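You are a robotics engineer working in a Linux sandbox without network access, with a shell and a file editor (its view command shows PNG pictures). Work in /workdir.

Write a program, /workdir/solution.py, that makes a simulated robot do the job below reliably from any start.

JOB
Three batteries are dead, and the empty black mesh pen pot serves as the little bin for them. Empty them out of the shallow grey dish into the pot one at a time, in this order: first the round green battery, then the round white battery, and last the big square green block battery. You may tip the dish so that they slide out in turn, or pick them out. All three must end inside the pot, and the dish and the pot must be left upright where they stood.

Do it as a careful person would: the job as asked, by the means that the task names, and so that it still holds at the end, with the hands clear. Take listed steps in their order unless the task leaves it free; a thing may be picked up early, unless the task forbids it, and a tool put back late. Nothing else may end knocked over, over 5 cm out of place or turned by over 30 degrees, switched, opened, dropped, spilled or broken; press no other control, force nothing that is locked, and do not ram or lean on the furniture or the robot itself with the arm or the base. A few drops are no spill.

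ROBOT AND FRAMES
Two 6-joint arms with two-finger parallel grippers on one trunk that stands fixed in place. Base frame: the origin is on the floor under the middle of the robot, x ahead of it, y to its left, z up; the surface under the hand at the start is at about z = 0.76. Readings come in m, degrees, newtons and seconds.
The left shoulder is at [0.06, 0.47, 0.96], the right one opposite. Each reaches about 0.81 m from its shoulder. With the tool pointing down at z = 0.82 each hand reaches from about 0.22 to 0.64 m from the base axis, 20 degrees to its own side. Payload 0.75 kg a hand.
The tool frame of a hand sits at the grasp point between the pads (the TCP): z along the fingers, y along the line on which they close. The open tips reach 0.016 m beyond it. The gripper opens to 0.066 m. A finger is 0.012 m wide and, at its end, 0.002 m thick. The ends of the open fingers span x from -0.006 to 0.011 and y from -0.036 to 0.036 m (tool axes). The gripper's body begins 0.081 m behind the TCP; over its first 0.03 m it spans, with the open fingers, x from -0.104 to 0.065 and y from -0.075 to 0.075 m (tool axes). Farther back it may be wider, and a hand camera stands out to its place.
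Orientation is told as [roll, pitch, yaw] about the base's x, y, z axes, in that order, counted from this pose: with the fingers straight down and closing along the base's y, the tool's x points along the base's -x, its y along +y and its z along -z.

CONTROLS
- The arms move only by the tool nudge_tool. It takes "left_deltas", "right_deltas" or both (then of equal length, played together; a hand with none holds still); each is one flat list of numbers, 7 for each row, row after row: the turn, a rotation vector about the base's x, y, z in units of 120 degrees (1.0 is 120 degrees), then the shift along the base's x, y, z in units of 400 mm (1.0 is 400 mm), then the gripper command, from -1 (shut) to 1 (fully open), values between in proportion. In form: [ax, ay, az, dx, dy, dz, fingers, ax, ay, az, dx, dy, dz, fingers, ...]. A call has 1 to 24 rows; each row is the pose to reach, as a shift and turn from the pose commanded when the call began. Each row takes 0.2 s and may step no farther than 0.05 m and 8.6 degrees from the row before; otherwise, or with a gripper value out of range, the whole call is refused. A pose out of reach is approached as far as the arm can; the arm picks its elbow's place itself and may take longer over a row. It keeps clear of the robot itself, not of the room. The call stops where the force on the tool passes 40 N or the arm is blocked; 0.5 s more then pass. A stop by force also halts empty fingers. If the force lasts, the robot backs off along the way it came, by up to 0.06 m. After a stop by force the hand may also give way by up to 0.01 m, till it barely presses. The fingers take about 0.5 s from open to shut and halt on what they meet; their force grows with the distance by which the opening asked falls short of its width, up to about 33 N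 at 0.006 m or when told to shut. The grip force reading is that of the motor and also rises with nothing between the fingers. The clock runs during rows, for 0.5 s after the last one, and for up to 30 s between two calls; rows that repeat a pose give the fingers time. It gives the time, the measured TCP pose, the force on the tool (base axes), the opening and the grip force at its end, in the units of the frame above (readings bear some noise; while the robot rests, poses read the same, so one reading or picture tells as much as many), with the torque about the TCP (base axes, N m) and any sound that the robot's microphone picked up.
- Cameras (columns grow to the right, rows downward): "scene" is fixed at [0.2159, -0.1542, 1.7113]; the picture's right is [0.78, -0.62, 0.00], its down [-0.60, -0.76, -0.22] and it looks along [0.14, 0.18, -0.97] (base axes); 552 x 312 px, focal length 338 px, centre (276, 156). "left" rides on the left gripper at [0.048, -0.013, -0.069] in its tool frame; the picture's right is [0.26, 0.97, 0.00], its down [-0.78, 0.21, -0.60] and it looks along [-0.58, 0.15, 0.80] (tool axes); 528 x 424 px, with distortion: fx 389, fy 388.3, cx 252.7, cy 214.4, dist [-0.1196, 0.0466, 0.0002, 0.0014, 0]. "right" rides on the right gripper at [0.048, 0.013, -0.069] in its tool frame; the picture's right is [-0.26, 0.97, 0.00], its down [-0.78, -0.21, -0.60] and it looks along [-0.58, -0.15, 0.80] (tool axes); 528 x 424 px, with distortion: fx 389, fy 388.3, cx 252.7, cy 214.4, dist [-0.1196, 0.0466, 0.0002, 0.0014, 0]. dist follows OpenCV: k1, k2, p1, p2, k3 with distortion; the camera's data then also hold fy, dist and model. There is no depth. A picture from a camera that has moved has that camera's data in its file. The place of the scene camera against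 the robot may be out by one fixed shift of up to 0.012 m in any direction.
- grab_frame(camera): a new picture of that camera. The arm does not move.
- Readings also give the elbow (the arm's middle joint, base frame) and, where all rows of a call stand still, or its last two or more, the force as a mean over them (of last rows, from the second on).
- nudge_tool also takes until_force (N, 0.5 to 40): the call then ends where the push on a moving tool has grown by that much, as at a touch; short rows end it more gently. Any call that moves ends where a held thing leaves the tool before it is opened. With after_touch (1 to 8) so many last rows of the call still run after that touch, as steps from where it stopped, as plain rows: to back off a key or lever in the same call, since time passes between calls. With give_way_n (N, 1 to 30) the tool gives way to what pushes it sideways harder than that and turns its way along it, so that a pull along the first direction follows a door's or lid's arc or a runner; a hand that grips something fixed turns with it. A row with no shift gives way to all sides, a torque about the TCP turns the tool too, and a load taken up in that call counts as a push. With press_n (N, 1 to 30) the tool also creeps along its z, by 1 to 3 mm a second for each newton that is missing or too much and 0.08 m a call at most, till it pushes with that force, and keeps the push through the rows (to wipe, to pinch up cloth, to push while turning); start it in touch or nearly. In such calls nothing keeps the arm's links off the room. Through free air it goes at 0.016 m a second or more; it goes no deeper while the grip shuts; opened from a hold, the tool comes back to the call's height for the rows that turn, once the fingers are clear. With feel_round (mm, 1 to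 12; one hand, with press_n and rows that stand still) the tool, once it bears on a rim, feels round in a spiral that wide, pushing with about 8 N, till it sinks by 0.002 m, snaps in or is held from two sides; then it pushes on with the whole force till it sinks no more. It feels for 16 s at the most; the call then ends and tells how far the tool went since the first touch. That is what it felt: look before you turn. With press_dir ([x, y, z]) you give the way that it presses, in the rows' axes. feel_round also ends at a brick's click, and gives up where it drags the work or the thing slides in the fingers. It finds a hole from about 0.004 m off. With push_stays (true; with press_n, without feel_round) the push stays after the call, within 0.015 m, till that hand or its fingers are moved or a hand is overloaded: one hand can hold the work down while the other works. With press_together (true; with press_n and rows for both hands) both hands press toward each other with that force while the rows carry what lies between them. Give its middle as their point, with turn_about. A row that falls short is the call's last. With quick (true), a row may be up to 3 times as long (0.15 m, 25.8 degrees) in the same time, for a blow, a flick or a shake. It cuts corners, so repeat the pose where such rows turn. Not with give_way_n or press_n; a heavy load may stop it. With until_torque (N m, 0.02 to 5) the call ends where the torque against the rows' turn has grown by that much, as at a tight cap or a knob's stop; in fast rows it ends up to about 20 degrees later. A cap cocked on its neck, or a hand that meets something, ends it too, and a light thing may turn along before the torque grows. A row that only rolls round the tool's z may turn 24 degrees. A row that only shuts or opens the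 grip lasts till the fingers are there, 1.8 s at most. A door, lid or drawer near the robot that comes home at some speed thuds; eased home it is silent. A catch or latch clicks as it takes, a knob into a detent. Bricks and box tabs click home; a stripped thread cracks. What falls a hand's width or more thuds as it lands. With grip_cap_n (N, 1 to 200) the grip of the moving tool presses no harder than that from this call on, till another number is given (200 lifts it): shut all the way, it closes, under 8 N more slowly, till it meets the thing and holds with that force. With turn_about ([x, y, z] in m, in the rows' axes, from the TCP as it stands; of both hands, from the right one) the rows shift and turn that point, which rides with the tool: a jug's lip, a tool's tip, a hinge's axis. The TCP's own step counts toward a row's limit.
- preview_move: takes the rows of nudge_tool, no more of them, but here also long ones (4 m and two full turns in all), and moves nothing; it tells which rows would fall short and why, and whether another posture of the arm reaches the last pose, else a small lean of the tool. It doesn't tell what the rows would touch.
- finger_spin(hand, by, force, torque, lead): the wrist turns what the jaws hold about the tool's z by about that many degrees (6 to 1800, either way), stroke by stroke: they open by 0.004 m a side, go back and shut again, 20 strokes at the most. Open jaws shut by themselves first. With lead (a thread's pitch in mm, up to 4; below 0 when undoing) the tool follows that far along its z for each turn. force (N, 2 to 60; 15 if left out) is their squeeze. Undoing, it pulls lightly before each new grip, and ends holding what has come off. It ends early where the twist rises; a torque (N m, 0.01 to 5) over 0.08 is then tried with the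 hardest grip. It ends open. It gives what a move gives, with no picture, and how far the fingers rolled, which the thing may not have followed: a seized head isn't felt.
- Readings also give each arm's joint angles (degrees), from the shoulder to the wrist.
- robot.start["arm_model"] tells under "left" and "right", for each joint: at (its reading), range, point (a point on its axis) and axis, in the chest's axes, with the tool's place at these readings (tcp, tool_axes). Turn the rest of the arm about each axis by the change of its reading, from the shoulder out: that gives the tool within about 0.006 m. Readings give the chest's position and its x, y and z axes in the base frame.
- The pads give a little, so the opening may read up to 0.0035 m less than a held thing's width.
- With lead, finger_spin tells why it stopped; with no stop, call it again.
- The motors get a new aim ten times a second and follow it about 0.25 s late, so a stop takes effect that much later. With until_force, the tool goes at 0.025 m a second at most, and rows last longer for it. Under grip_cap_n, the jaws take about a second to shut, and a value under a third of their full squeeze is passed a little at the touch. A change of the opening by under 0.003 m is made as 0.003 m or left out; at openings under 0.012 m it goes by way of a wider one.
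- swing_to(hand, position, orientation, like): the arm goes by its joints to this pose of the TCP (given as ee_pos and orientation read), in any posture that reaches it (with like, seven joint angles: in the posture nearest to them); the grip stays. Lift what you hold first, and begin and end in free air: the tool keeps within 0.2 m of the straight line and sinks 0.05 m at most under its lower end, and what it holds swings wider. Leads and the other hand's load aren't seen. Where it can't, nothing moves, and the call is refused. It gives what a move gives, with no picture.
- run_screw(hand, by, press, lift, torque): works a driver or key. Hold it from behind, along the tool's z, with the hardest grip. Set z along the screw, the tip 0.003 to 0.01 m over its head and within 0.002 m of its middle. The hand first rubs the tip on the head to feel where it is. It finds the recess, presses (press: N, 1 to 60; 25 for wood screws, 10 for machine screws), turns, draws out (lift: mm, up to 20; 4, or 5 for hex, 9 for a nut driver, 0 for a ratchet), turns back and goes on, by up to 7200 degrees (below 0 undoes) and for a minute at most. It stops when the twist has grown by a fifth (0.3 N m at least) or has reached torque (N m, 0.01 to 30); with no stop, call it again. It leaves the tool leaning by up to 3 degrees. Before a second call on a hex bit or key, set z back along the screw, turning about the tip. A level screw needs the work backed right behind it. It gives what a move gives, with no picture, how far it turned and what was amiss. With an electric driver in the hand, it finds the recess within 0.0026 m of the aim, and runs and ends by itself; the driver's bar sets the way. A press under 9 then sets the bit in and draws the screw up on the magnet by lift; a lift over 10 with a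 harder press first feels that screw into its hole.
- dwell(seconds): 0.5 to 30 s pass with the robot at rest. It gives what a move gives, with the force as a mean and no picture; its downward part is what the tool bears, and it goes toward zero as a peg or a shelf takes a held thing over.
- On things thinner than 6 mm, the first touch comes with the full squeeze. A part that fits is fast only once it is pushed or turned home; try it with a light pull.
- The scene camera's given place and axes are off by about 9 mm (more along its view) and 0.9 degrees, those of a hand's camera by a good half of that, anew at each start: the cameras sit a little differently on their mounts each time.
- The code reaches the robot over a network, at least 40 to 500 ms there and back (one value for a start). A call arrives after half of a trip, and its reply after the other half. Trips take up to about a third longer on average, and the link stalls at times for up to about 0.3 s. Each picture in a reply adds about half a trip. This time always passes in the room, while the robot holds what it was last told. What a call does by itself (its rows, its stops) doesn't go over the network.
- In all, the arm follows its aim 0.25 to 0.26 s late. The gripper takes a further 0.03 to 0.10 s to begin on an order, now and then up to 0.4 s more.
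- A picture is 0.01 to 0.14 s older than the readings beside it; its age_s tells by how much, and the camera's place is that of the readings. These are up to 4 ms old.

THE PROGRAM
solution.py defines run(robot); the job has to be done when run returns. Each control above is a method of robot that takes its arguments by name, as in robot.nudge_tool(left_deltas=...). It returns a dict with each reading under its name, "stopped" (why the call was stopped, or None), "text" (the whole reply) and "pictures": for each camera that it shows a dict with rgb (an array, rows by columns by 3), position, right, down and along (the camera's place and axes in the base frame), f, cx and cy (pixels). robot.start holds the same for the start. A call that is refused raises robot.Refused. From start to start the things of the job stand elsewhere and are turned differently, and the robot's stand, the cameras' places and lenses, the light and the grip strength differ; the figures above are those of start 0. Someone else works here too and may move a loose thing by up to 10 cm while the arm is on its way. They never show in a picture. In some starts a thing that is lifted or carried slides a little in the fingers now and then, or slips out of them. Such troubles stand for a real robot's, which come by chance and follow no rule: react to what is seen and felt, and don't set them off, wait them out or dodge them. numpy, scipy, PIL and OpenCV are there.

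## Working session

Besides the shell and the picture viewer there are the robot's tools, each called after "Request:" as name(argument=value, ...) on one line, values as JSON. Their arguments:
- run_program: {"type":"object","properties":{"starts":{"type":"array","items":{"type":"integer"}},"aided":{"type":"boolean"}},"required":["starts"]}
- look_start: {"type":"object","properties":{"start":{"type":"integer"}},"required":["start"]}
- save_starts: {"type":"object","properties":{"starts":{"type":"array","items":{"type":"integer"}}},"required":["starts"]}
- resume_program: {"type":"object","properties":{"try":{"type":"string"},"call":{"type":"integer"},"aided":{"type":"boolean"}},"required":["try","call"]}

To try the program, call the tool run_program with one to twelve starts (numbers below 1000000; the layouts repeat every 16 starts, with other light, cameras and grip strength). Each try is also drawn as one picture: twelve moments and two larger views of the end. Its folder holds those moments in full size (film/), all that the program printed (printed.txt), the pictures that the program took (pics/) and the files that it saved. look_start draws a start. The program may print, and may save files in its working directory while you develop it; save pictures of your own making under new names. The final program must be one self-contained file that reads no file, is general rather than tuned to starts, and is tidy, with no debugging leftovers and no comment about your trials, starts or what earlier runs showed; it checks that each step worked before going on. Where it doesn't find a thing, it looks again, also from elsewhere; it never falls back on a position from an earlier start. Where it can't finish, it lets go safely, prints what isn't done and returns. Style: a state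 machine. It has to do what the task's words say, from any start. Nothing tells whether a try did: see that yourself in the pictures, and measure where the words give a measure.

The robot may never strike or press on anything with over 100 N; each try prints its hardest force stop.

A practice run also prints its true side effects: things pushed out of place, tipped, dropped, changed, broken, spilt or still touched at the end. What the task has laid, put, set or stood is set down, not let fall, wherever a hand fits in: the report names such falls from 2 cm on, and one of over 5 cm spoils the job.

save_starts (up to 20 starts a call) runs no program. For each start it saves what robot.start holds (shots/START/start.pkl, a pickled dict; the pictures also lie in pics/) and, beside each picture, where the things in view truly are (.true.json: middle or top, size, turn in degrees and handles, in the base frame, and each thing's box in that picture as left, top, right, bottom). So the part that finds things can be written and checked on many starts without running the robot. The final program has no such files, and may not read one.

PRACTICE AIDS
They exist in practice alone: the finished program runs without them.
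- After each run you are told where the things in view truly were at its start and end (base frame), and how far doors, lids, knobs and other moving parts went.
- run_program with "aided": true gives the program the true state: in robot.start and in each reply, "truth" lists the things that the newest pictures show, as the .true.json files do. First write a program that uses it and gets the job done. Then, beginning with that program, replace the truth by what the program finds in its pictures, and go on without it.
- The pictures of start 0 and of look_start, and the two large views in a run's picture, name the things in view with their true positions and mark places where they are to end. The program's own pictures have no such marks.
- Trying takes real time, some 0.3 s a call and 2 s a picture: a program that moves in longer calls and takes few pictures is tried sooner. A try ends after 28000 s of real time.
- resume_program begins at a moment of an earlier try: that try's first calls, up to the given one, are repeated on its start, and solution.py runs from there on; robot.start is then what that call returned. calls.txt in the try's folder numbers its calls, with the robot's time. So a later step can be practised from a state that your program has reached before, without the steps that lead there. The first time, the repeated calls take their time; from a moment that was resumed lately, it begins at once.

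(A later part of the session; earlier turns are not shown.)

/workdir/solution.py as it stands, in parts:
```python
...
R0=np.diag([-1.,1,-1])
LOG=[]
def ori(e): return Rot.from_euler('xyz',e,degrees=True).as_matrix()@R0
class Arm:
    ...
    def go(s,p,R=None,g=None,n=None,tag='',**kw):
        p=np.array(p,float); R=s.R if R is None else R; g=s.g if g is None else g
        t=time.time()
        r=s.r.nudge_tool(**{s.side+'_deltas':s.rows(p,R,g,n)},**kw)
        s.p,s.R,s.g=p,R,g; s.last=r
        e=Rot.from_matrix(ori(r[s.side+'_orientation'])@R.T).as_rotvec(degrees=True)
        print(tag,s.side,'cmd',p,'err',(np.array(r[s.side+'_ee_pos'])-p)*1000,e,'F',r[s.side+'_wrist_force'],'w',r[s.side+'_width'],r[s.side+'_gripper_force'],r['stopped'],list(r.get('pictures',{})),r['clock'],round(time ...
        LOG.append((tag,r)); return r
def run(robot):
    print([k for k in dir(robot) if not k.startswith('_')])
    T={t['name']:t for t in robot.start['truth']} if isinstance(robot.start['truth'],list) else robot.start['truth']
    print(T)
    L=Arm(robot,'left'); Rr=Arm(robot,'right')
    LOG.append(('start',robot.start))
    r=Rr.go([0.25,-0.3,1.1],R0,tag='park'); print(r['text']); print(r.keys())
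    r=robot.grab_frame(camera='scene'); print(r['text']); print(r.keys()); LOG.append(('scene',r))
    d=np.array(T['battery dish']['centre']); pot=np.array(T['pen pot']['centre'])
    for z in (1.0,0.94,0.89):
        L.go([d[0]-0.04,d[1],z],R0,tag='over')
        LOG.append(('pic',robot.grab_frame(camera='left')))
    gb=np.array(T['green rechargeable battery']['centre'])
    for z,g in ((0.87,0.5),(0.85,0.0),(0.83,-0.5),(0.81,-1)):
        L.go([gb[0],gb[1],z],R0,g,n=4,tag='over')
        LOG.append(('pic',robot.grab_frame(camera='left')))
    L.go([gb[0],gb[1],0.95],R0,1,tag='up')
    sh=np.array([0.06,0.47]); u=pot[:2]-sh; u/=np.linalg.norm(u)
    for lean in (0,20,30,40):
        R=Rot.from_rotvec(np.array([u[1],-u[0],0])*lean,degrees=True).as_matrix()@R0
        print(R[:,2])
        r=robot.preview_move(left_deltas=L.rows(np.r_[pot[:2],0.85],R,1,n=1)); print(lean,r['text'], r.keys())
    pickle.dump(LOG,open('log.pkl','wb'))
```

View /workdir/viz/a.png

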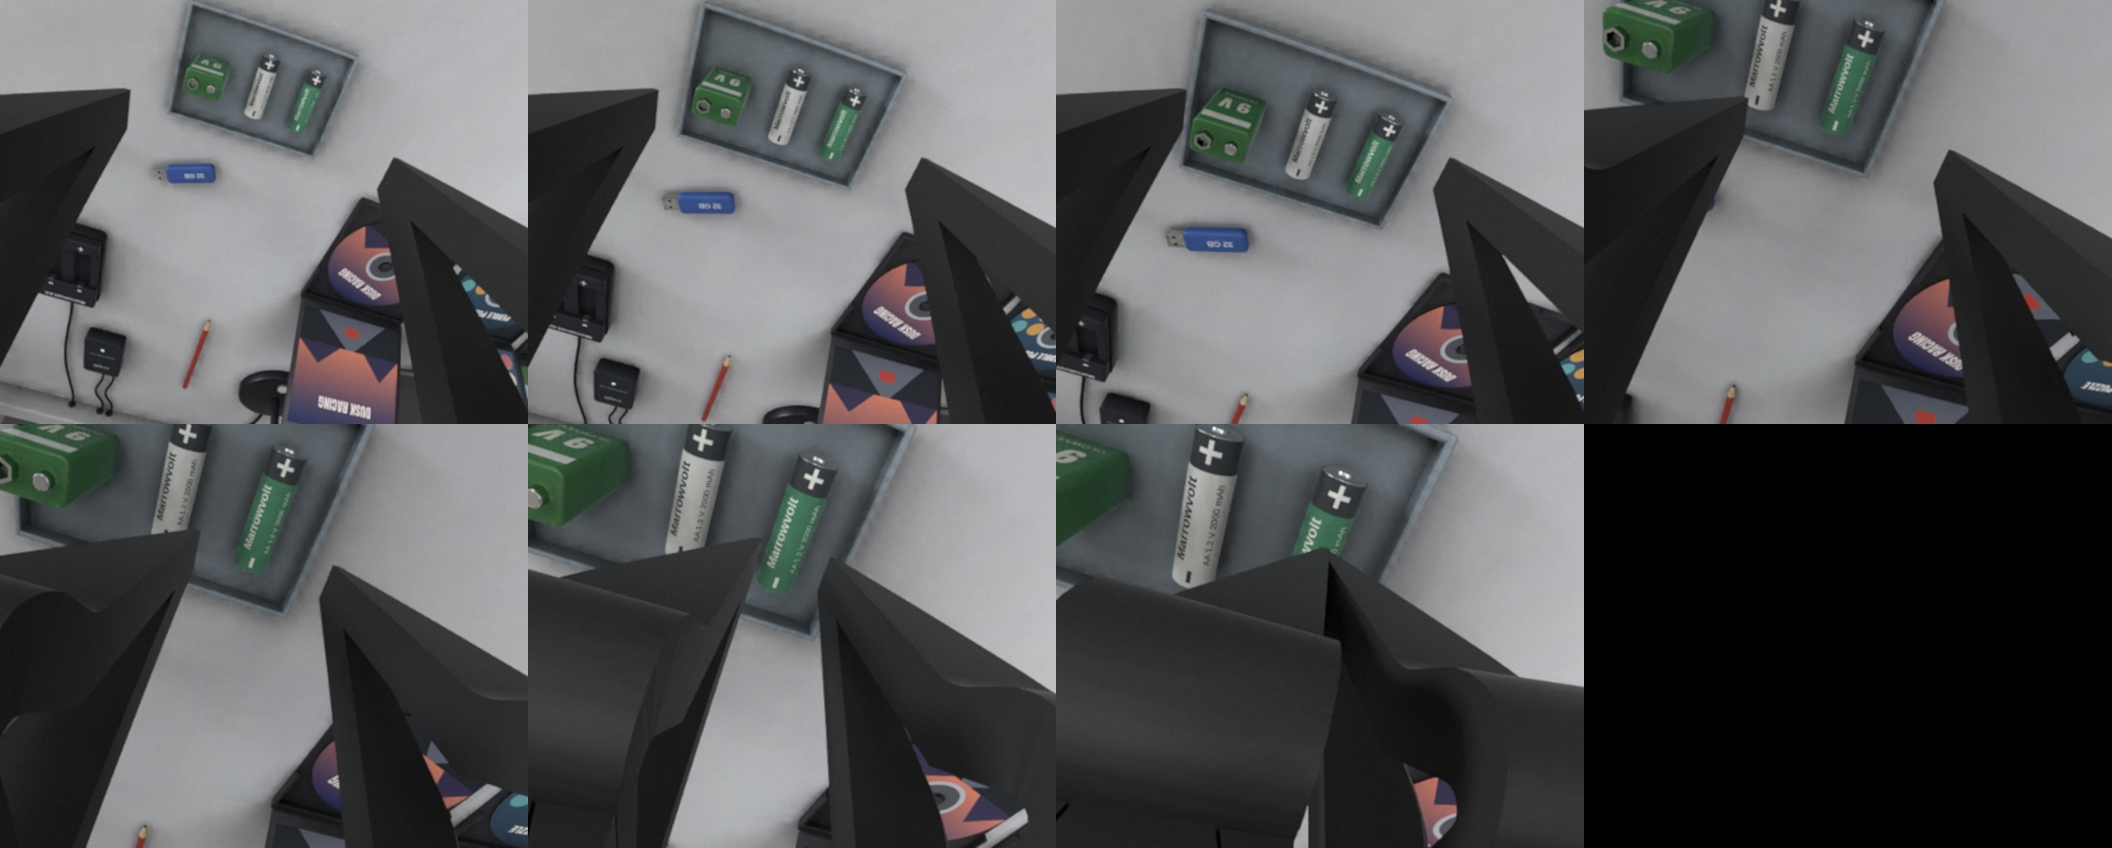

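View /workdir/runs/002_start0/film.png

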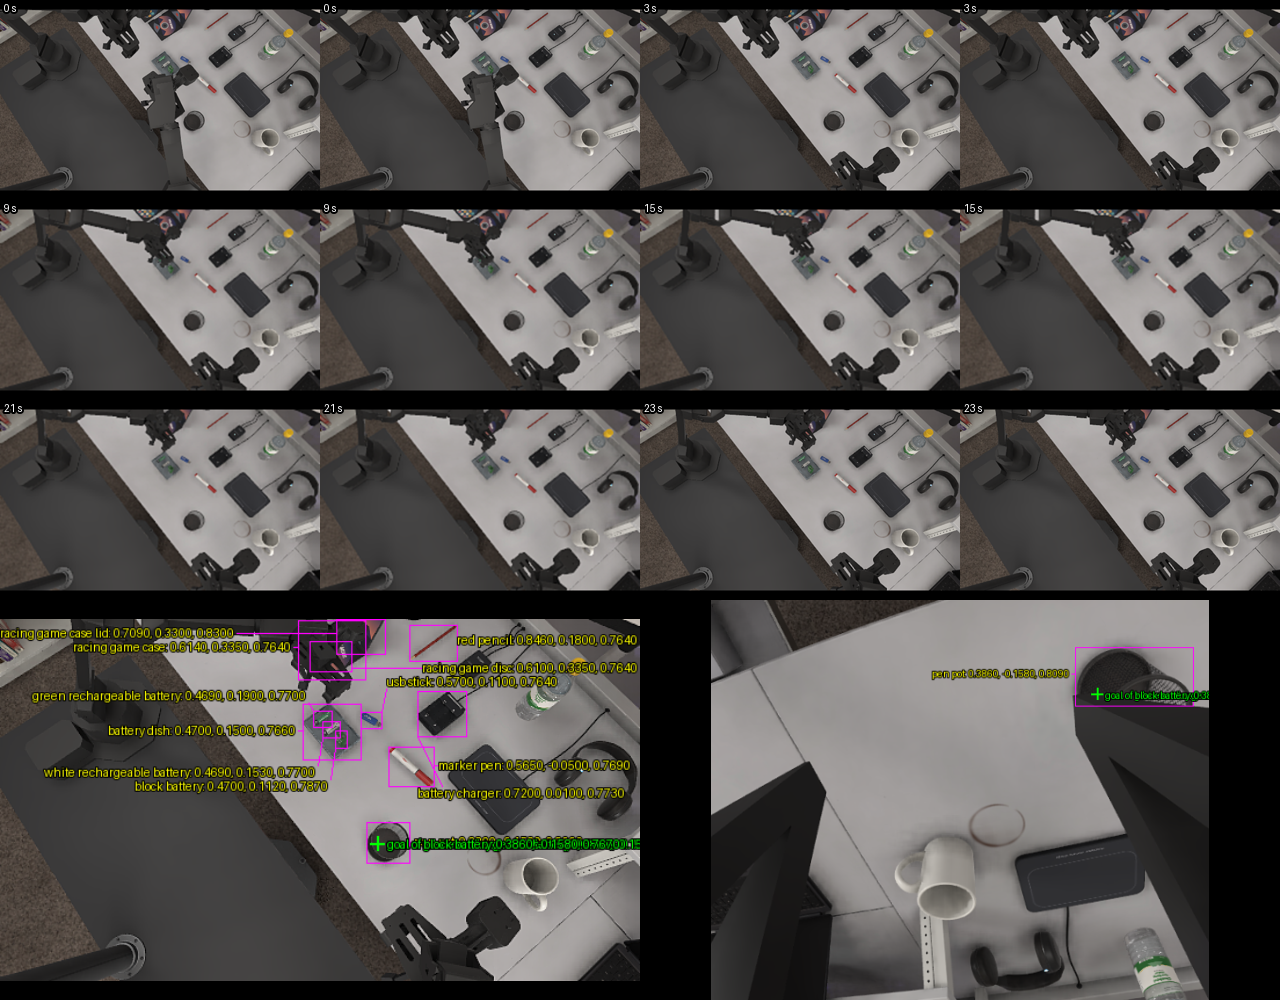

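```bash
cd /workdir; cp solution.py probe1.py; python3 - <<'E'
s=open('probe1.py').read()
head=s[:s.index('def run(robot)')]
open('head.py','w').write(head)
open('solution.py','w').write(head+'''
def rot(v): return Rot.from_rotvec(v,degrees=True).as_matrix()
def run(robot):
    T={t['name']:t for t in robot.start['truth']}
    L=Arm(robot,'left'); Rr=Arm(robot,'right')
    LOG.append(('start',robot.start))
    def pic(c): LOG.append(('pic',robot.grab_frame(camera=c)))
    d=np.array(T['battery dish']['centre']); pot=np.array(T['pen pot']['centre'])
    Rr.go([0.36,-0.15,1.05],rot([0,0,90])@R0,tag='obs')
    Rr.go([0.40,-0.07,0.98],rot([50,0,0])@rot([0,0,90])@R0,tag='obs')
    L.go([0.37,0.12,0.97],rot([0,0,-90])@R0,tag='show'); L.go(L.p,n=3); pic('right')
    L.go(L.p,g=-0.4,n=3); pic('right')
    L.go(L.p,rot([0,0,0])@R0,g=-0.4,tag='show'); pic('right')
    Rr.go([0.36,-0.15,1.05],rot([0,0,90])@R0,tag='obs')
    Rr.go([0.25,-0.35,1.1],R0,tag='park')
    sh=np.array([0.06,0.47]); u=pot[:2]-sh; u/=np.linalg.norm(u); az=np.degrees(np.arctan2(u[1],u[0]))
    ax=np.array([u[1],-u[0],0])
    L.go(np.r_[pot[:2]-0.2*u,0.97],rot([0,0,az])@R0,1,tag='potlook'); pic('left')
    L.go(np.r_[pot[:2]-0.12*u,0.93],rot(ax*10)@rot([0,0,az])@R0,-0.55,tag='potlook'); pic('left')
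    L.go(np.r_[pot[:2]-0.06*u,0.92],rot(ax*25)@rot([0,0,az])@R0,-0.55,tag='potlook'); pic('left')
    L.go(np.r_[pot[:2]-0.0*u,0.90],rot(ax*35)@rot([0,0,az])@R0,-0.55,tag='potlook'); pic('left')
    print(L.last['text'])
    L.go(np.r_[pot[:2]-0.12*u,0.97],rot(ax*15)@rot([0,0,az])@R0,-0.55,tag='back')
    L.go(L.p,rot(ax*15)@rot([0,0,az+85])@R0,-0.55,tag='turn')
    L.go(L.p,rot(ax*15)@rot([0,0,az+165])@R0,-0.55,tag='turn'); pic('left')
    print(L.last['left_joint angles'])
    L.go(np.r_[pot[:2]-0.03*u,0.95],rot(ax*35)@rot([0,0,az+165])@R0,-0.55,tag='potlook'); pic('left')
    L.go(np.r_[pot[:2]-0.0*u,0.90],rot(ax*35)@rot([0,0,az+165])@R0,-0.55,tag='potlook'); pic('left'); pic('scene')
    pickle.dump(LOG,open('log.pkl','wb'))
''')
E
```

```text
(no output)
```

Request:
run_program(starts=[0], aided=true)

```text
start 0: the program ran to its end; ended at 49 s after 28 calls; force stops 0; side effects: none; picture: runs/003_start0/film.png
truly, at the start (base frame, m): green rechargeable battery middle [0.469, 0.19, 0.77], turned -90.0 degrees; pen pot middle [0.386, -0.158, 0.809], turned -106.0 degrees; white rechargeable battery middle [0.469, 0.153, 0.77], turned -90.0 degrees; block battery middle [0.47, 0.112, 0.787], turned -90.0 degrees; battery dish middle [0.47, 0.15, 0.766], turned -90.0 degrees; marker pen middle [0.565, -0.05, 0.769], turned -82.0 degrees; usb stick middle [0.57, 0.11, 0.764], turned -70.0 degrees
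truly, at the end (base frame, m): green rechargeable battery middle [0.469, 0.19, 0.77], turned -90.0 degrees; pen pot middle [0.386, -0.158, 0.809], turned -106.0 degrees; white rechargeable battery middle [0.469, 0.153, 0.77], turned -90.0 degrees; block battery middle [0.47, 0.112, 0.787], turned -90.0 degrees; marker pen middle [0.565, -0.05, 0.769], turned -82.0 degrees; gamepad charging plate middle [0.69, -0.22, 0.766], turned -90.0 degrees; battery dish middle [0.47, 0.15, 0.766], turned -90.0 degrees; mug middle [0.58, -0.43, 0.807], turned -120.0 degrees; usb stick middle [0.57, 0.11, 0.764], turned -70.0 degrees; battery charger middle [0.72, 0.01, 0.773], turned -90.0 degrees
truly, parts that move: racing game case lid turns from 0 (shut) to 115 (open) degrees: 115 at the start, 115 to 115 on the way, 115 at the end

show left cmd [0.37 0.12 0.97] err [-1.1  2.4 -3.3] [ 0.4005  0.2993 -0.201 ] F [4.8, -4.5, 2.4] w 0.0203 0.1 None [] 17.7 3.1
obs right cmd [ 0.36 -0.15  1.05] err [-1.5 -3.8  5.5] [ 0.2015  1.6998 -0.097 ] F [-11.5, -14.0, -8.6] w 0.0661 0.0 None [] 21.0 2.2
park right cmd [ 0.25 -0.35  1.1 ] err [2.8 1.7 5.5] [0.5978 0.5026 0.4974] F [10.0, 6.3, 6.7] w 0.0661 0.1 None [] 24.5 2.8
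potlook left cmd [0.2939 0.0195 0.97  ] err [-1.0541  3.8919  1.2   ] [-0.3766  0.9318  0.5667] F [-9.7, 16.8, -5.1] w 0.0661 0.1 None [] 27.2 2.3
potlook left cmd [ 0.3307 -0.0515  0.93  ] err [-2.9124  5.5951 -0.2   ] [ 0.3015  1.1561 -0.1843] F [-10.8, 20.4, -2.7] w 0.015 0.0 None [] 29.4 1.4
potlook left cmd [ 0.3584 -0.1047  0.92  ] err [-2.5562  5.5476 -3.7   ] [ 0.6855  1.2813 -0.206 ] F [-9.1, 18.7, -1.3] w 0.015 0.0 None [] 31.5 1.4
potlook left cmd [ 0.386 -0.158  0.9  ] err [-2.4  5.3 -7.2] [ 0.4929  1.0006 -0.1879] F [-11.9, 23.3, -0.2] w 0.015 0.1 None [] 33.6 1.3
clock: 33.6
left_ee_pos: [0.3836, -0.1527, 0.8928]
left_orientation: [-0.8, -34.1, -62.3]
left_wrist_force: [-11.9, 23.3, -0.2]
left_wrist_torque: [0.45, 0.13, 0.0]
left_width: 0.015
left_gripper_force: 0.1
left_joint angles: [62.3, 60.3, 0.0, 29.5, 1.0, 56.2, -0.6]
left_elbow: [0.195, 0.2131, 1.057]
right_ee_pos: [0.2512, -0.3501, 1.1052]
right_orientation: [0.6, 0.6, 0.1]
right_wrist_force: [6.8, 3.5, 2.6]
right_wrist_torque: [0.09, -0.04, 0.0]
right_width: 0.0661
right_gripper_force: 0.1
right_joint angles: [31.4, -24.4, 0.0, 105.4, 0.8, 99.2, 31.4]
right_elbow: [-0.0001, -0.5059, 1.258]
left joints allow a turn about the tool's z of: [170.0, -170.0]
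chest position: [0.0, 0.0, 0.9599]
chest axes: [[1.0, 0.0, 0.0], [0.0, 1.0, 0.0], [0.0, 0.0, 1.0]]
back left cmd [ 0.3307 -0.0515  0.97  ] err [  0.7876  -1.0049 -22.5   ] [ 1.1531  1.4704 -0.3298] F [11.7, -22.6, 1.7] w 0.015 0.0 None [] 36.1 1.8
turn left cmd [ 0.3307 -0.0515  0.97  ] err [ -0.3124   2.3951 -19.6   ] [ 1.8985  0.2373 -0.1539] F [5.5, -9.9, -1.4] w 0.015 0.1 None [] 39.6 3.3
turn left cmd [ 0.3307 -0.0515  0.97  ] err [-1.5124  2.6951 -6.7   ] [ 2.4728 -0.2157 -0.2616] F [-8.3, 17.8, -6.4] w 0.015 0.1 None [] 43.0 3.1
[63.0, 40.4, 0.0, 48.1, -1.3, 78.5, 165.1]
potlook left cmd [ 0.3722 -0.1314  0.95  ] err [-3.8781  5.0738 -3.5   ] [2.5977 0.4969 0.3404] F [-11.0, 21.7, -2.3] w 0.015 0.2 None [] 45.3 1.7
potlook left cmd [ 0.386 -0.158  0.9  ] err [-2.7  4.7 -3.6] [1.963  0.0472 0.456 ] F [-12.5, 23.8, -1.1] w 0.015 0.0 None [] 47.3 1.6
```

```bash
cd /workdir; cat > mont.py <<'E'
import cv2, numpy as np,glob,sys
def mont(ims,cols,out,scale=1.0):
    h=max(i.shape[0] for i in ims); w=max(i.shape[1] for i in ims)
    ims=[cv2.copyMakeBorder(i,0,h-i.shape[0],0,w-i.shape[1],cv2.BORDER_CONSTANT) for i in ims]
    while len(ims)%cols: ims.append(ims[0]*0)
    m=np.vstack([np.hstack(ims[r*cols:r*cols+cols]) for r in range(len(ims)//cols)])
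    if scale!=1: m=cv2.resize(m,None,fx=scale,fy=scale,interpolation=cv2.INTER_AREA if scale<1 else cv2.INTER_CUBIC)
    cv2.imwrite(out,m)
if __name__=='__main__':
    cols=int(sys.argv[1]); scale=float(sys.argv[2]); ims=[]
    for f in sys.argv[3:]:
        i=cv2.imread(f); cv2.putText(i,f.split('/')[-1][:-4],(4,i.shape[0]-8),0,0.7,(0,255,255),2); ims.append(i)
    mont(ims,cols,'viz/a.png',scale)
E
python3 mont.py 4 0.9 $(ls runs/003_start0/pics/*.png | grep -v 000_)
```

```text
(no output)
```

View /workdir/viz/a.png

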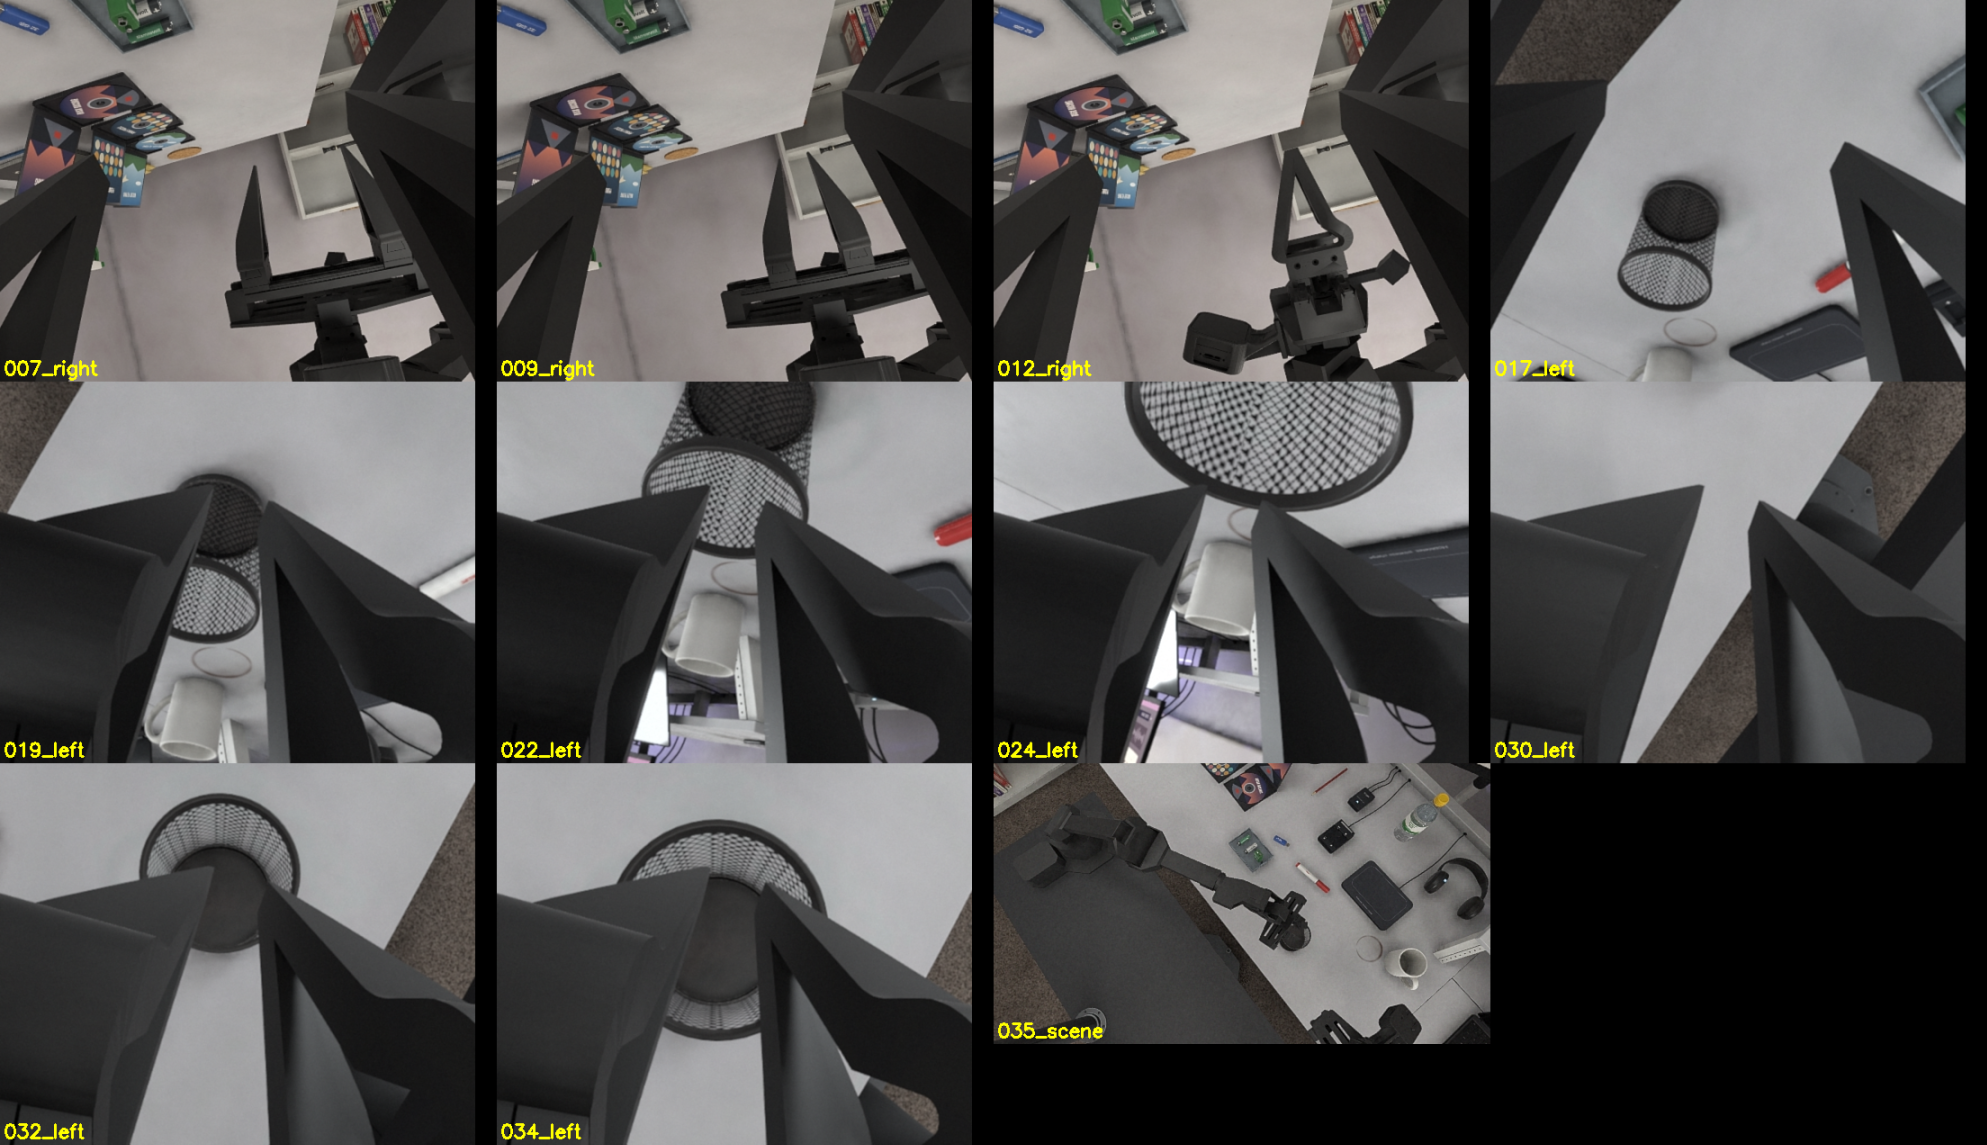

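```bash
cd /workdir; cat > chk2.py <<'E'
import pickle, numpy as np, cv2
from head import *
from mont import mont
LOGS=pickle.load(open('runs/003_start0/log.pkl','rb'))
def proj(c,P):
    K=np.array([[c['f'],0,c['cx']],[0,c['fy'],c['cy']],[0,0,1]]); Rc=np.c_[c['right'],c['down'],c['along']]
    return cv2.projectPoints((P-c['position'])@Rc,np.zeros(3),np.zeros(3),K,c['dist'])[0][:,0]
last=None; ims=[]
for tag,r in LOGS:
    if tag!='pic': last=r; continue
    if 'right' not in r['pictures']: continue
    c=r['pictures']['right']; p=np.array(last['left_ee_pos']); R=ori(last['left_orientation']); w=last['left_width']
    im=cv2.cvtColor(c['rgb'],cv2.COLOR_RGB2BGR); im=(255*(im/255.)**0.6).astype(np.uint8)
    S=3; im=cv2.resize(im,None,fx=S,fy=S,interpolation=cv2.INTER_CUBIC)
    k=len(ims)
    for z in np.arange(0.016,-0.09,-0.01):
        for a in np.arange(-0.04,0.041,0.01):
            P=np.array([[0,a,z]]) if k<2 else np.array([[a,w/2,z]])
            u=(proj(c,p+P@R.T)[0]+0.5)*S
            cv2.circle(im,tuple(np.round(u).astype(int)),2,(0,0,255) if abs(a)>1e-6 else (0,255,0),-1)
    ims.append(im[130*S:380*S,230*S:490*S]); print(w)
mont(ims[1:],2,'viz/a.png')
im=cv2.imread('runs/002_start0/pics/009_left.png')[0:250,100:420]
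im=cv2.resize(im,None,fx=4,fy=4,interpolation=cv2.INTER_CUBIC); cv2.imwrite('viz/b.png',im)
E
python3 chk2.py
```

```text
0.0661
0.0203
0.0203
```

View /workdir/viz/a.png

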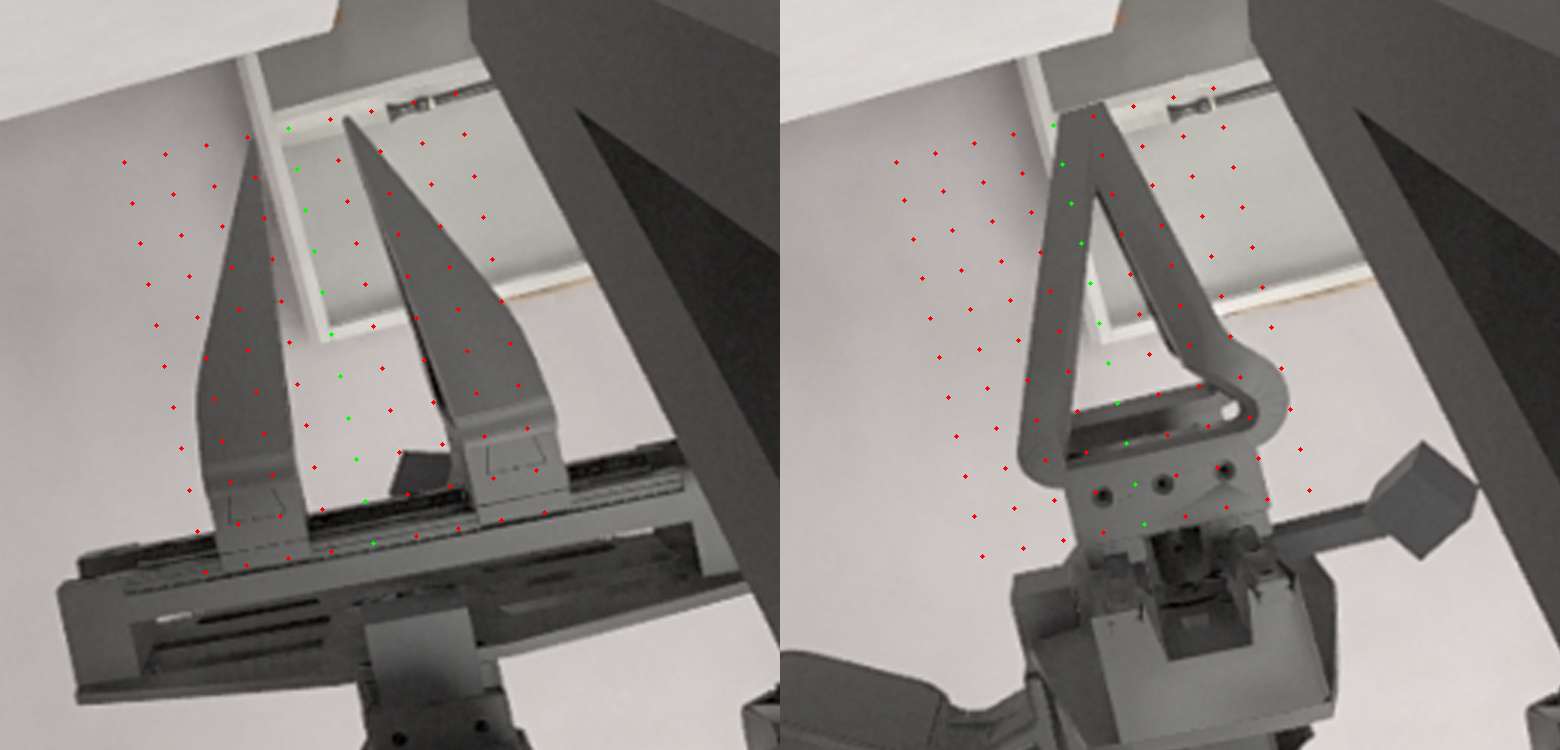

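View /workdir/viz/b.png

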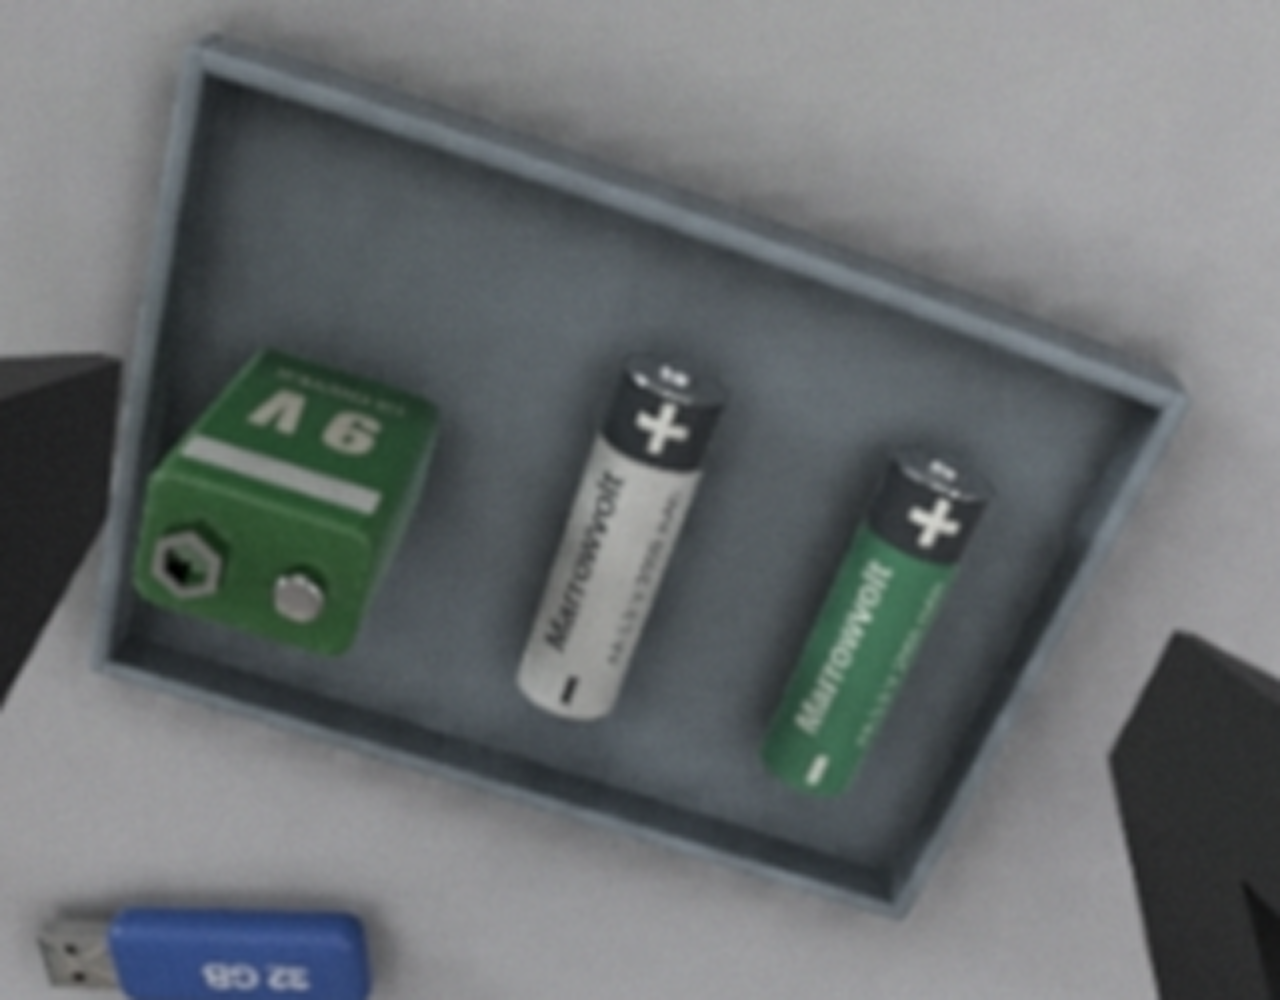

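```bash
cd /workdir
cat > solution.py <<'E'
import numpy as np, pickle, time
from scipy.spatial.transform import Rotation as Rot
np.set_printoptions(precision=4,suppress=True,linewidth=160)
R0=np.diag([-1.,1,-1])
LOG=[]
def ori(e): return Rot.from_euler('xyz',e,degrees=True).as_matrix()@R0
def rot(v): return Rot.from_rotvec(v,degrees=True).as_matrix()
def frame(q): return rot([q[4],-q[3],0])@rot([0,0,q[5]])@R0
class Arm:
    def __init__(s,robot,side):
        s.r=robot; s.side=side; s.last=robot.start; e=robot.start[side+'_orientation']
        s.q=np.r_[robot.start[side+'_ee_pos'],-e[1],e[0],e[2]]; s.g=1.0
        s.sh=np.array([0.06,0.47 if side=='left' else -0.47,0.96])
    def go(s,q,w=None,n=1,tag='',hold=0,**kw):
        q=np.array(q,float); g=s.g if w is None else w/0.033-1; s.g=g
        d=q-s.q; n=int(max(n,np.ceil(np.linalg.norm(d[:3])/0.035),np.ceil(np.linalg.norm(d[3:])/8)))
        path=[s.q+d*k/n for k in range(1,n+1)]+[q]*hold
        while path:
            part,path=path[:24],path[24:]
            rows=[float(v) for p in part for v in (*Rot.from_matrix(frame(p)@frame(s.q).T).as_rotvec(degrees=True)/120,*(p[:3]-s.q[:3])/0.4,g)]
            r=s.r.nudge_tool(**{s.side+'_deltas':rows},**kw); s.q=part[-1]; s.last=r
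            if r['stopped']: print(r['text']); break
        e=Rot.from_matrix(ori(r[s.side+'_orientation'])@frame(q).T).as_rotvec(degrees=True)
        s.err=np.array(r[s.side+'_ee_pos'])-q[:3]
        extra={k:v for k,v in r.items() if not k.startswith(('left','right','chest')) and k not in('text','truth','pictures','clock','stopped')}
        print(tag,np.round(q,3),'err',np.round(s.err*1000,1),np.round(e,1),'F',r[s.side+'_wrist_force'],'w',r[s.side+'_width'],r[s.side+'_gripper_force'],r['stopped'],r['clock'],extra)
        LOG.append((tag,r)); return r
    def lean(s,p,u,least=0):
        for a in range(least,60):
            z=np.r_[u*np.sin(np.radians(a)),-np.cos(np.radians(a))]
            if np.linalg.norm(p-0.2*z-s.sh)<0.58: break
        return a
def unit(a): return np.array([np.cos(np.radians(a)),np.sin(np.radians(a))])
def run(robot):
    T={t['name']:t for t in robot.start['truth']}
    L=Arm(robot,'left'); Rr=Arm(robot,'right')
    LOG.append(('start',robot.start))
    def pic(c,tag):
        r=robot.grab_frame(camera=c); LOG.append(('pic_'+tag,r))
        for t in r['truth']:
            if t['name'] in T and np.linalg.norm(np.array(t['centre'])-T[t['name']]['centre'])>0.004: print('  moved',t['name'],T[t['name']]['centre'],t['centre'],t.get('yaw'),t.get('tilt'))
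            T[t['name']]=t
    def az(p): return np.degrees(np.arctan2(p[1]-0.47,p[0]-0.06))
    try:
        Rr.go([0.25,-0.38,1.08,0,0,0],tag='park'); pic('scene','scene')
        for name in ('green rechargeable battery','white rechargeable battery','block battery'):
            d=np.array(T['battery dish']['centre']); p=np.r_[d[0]-0.05,d[1],0.91]
            L.go(np.r_[p[:2],0.95,0,0,0],0.066,tag='survey'); L.go(np.r_[p,0,0,0],tag='survey',hold=1); pic('left','survey')
            t=T[name]; c=np.array(t['centre']); block=name.startswith('block')
            if block:
                yaw=min((t['yaw']+90*k for k in range(-4,5)),key=lambda y:abs(y-az(c))); tip=np.r_[c[:2],c[2]-0.003]; w=0.046
            else:
                yaw=(t['yaw']+90+90)%180-90; tip=np.r_[c[:2],c[2]-0.007]; w=0.026
            a=L.lean(tip,unit(yaw)); o=np.r_[a*unit(yaw),yaw]; z=frame(np.r_[0,0,0,o])[:,2]; p=tip-0.016*z
            L.go(np.r_[p-0.10*z,o],w,tag='pre')
            L.go(np.r_[p-0.075*z,o],w,tag='pre',hold=1); pic('left','pre1')
            L.go(np.r_[p-0.035*z-L.err,o],w,n=2,tag='pre',hold=1); pic('left','pre2')
            L.go(np.r_[p-L.err,o],w,n=3,tag='down',hold=1); pic('left','down')
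            L.go(L.q,0,tag='shut'); 
            L.go(np.r_[p[:2],0.94,o],tag='lift'); pic('left','lift')
            pot=np.array(T['pen pot']['centre']); A=az(pot); u=unit(A); p=np.r_[pot[:2]-0.005*u,0.862]
            a=L.lean(p+[0,0,0.09],u,20); o=np.r_[a*u,A+165]
            L.go(np.r_[p+[0,0,0.09],o],tag='carry',hold=1); pic('left','pot1')
            pot=np.array(T['pen pot']['centre']); A=az(pot); u=unit(A); p=np.r_[pot[:2]-0.005*u,0.862]
            a=L.lean(p+[0,0,0.09],u,20); o=np.r_[a*u,A+165]
            L.go(np.r_[p+[0,0,0.055],o],n=2,tag='pot',hold=1); pic('left','pot2')
            L.go(np.r_[p-L.err,o],n=3,tag='in',hold=1); pic('left','pot3')
            L.go(L.q,0.034 if block else 0.024,tag='open',hold=2)
            L.go(np.r_[p+[0,0,0.11],o],tag='out'); L.go(L.q,0.066); pic('left','check')
        L.go([0.3,0.3,1.05,0,0,0]); pic('scene','end')
    finally:
        pickle.dump(LOG,open('log.pkl','wb'))
E
cp solution.py probe3.py
```

```text
(no output)
```

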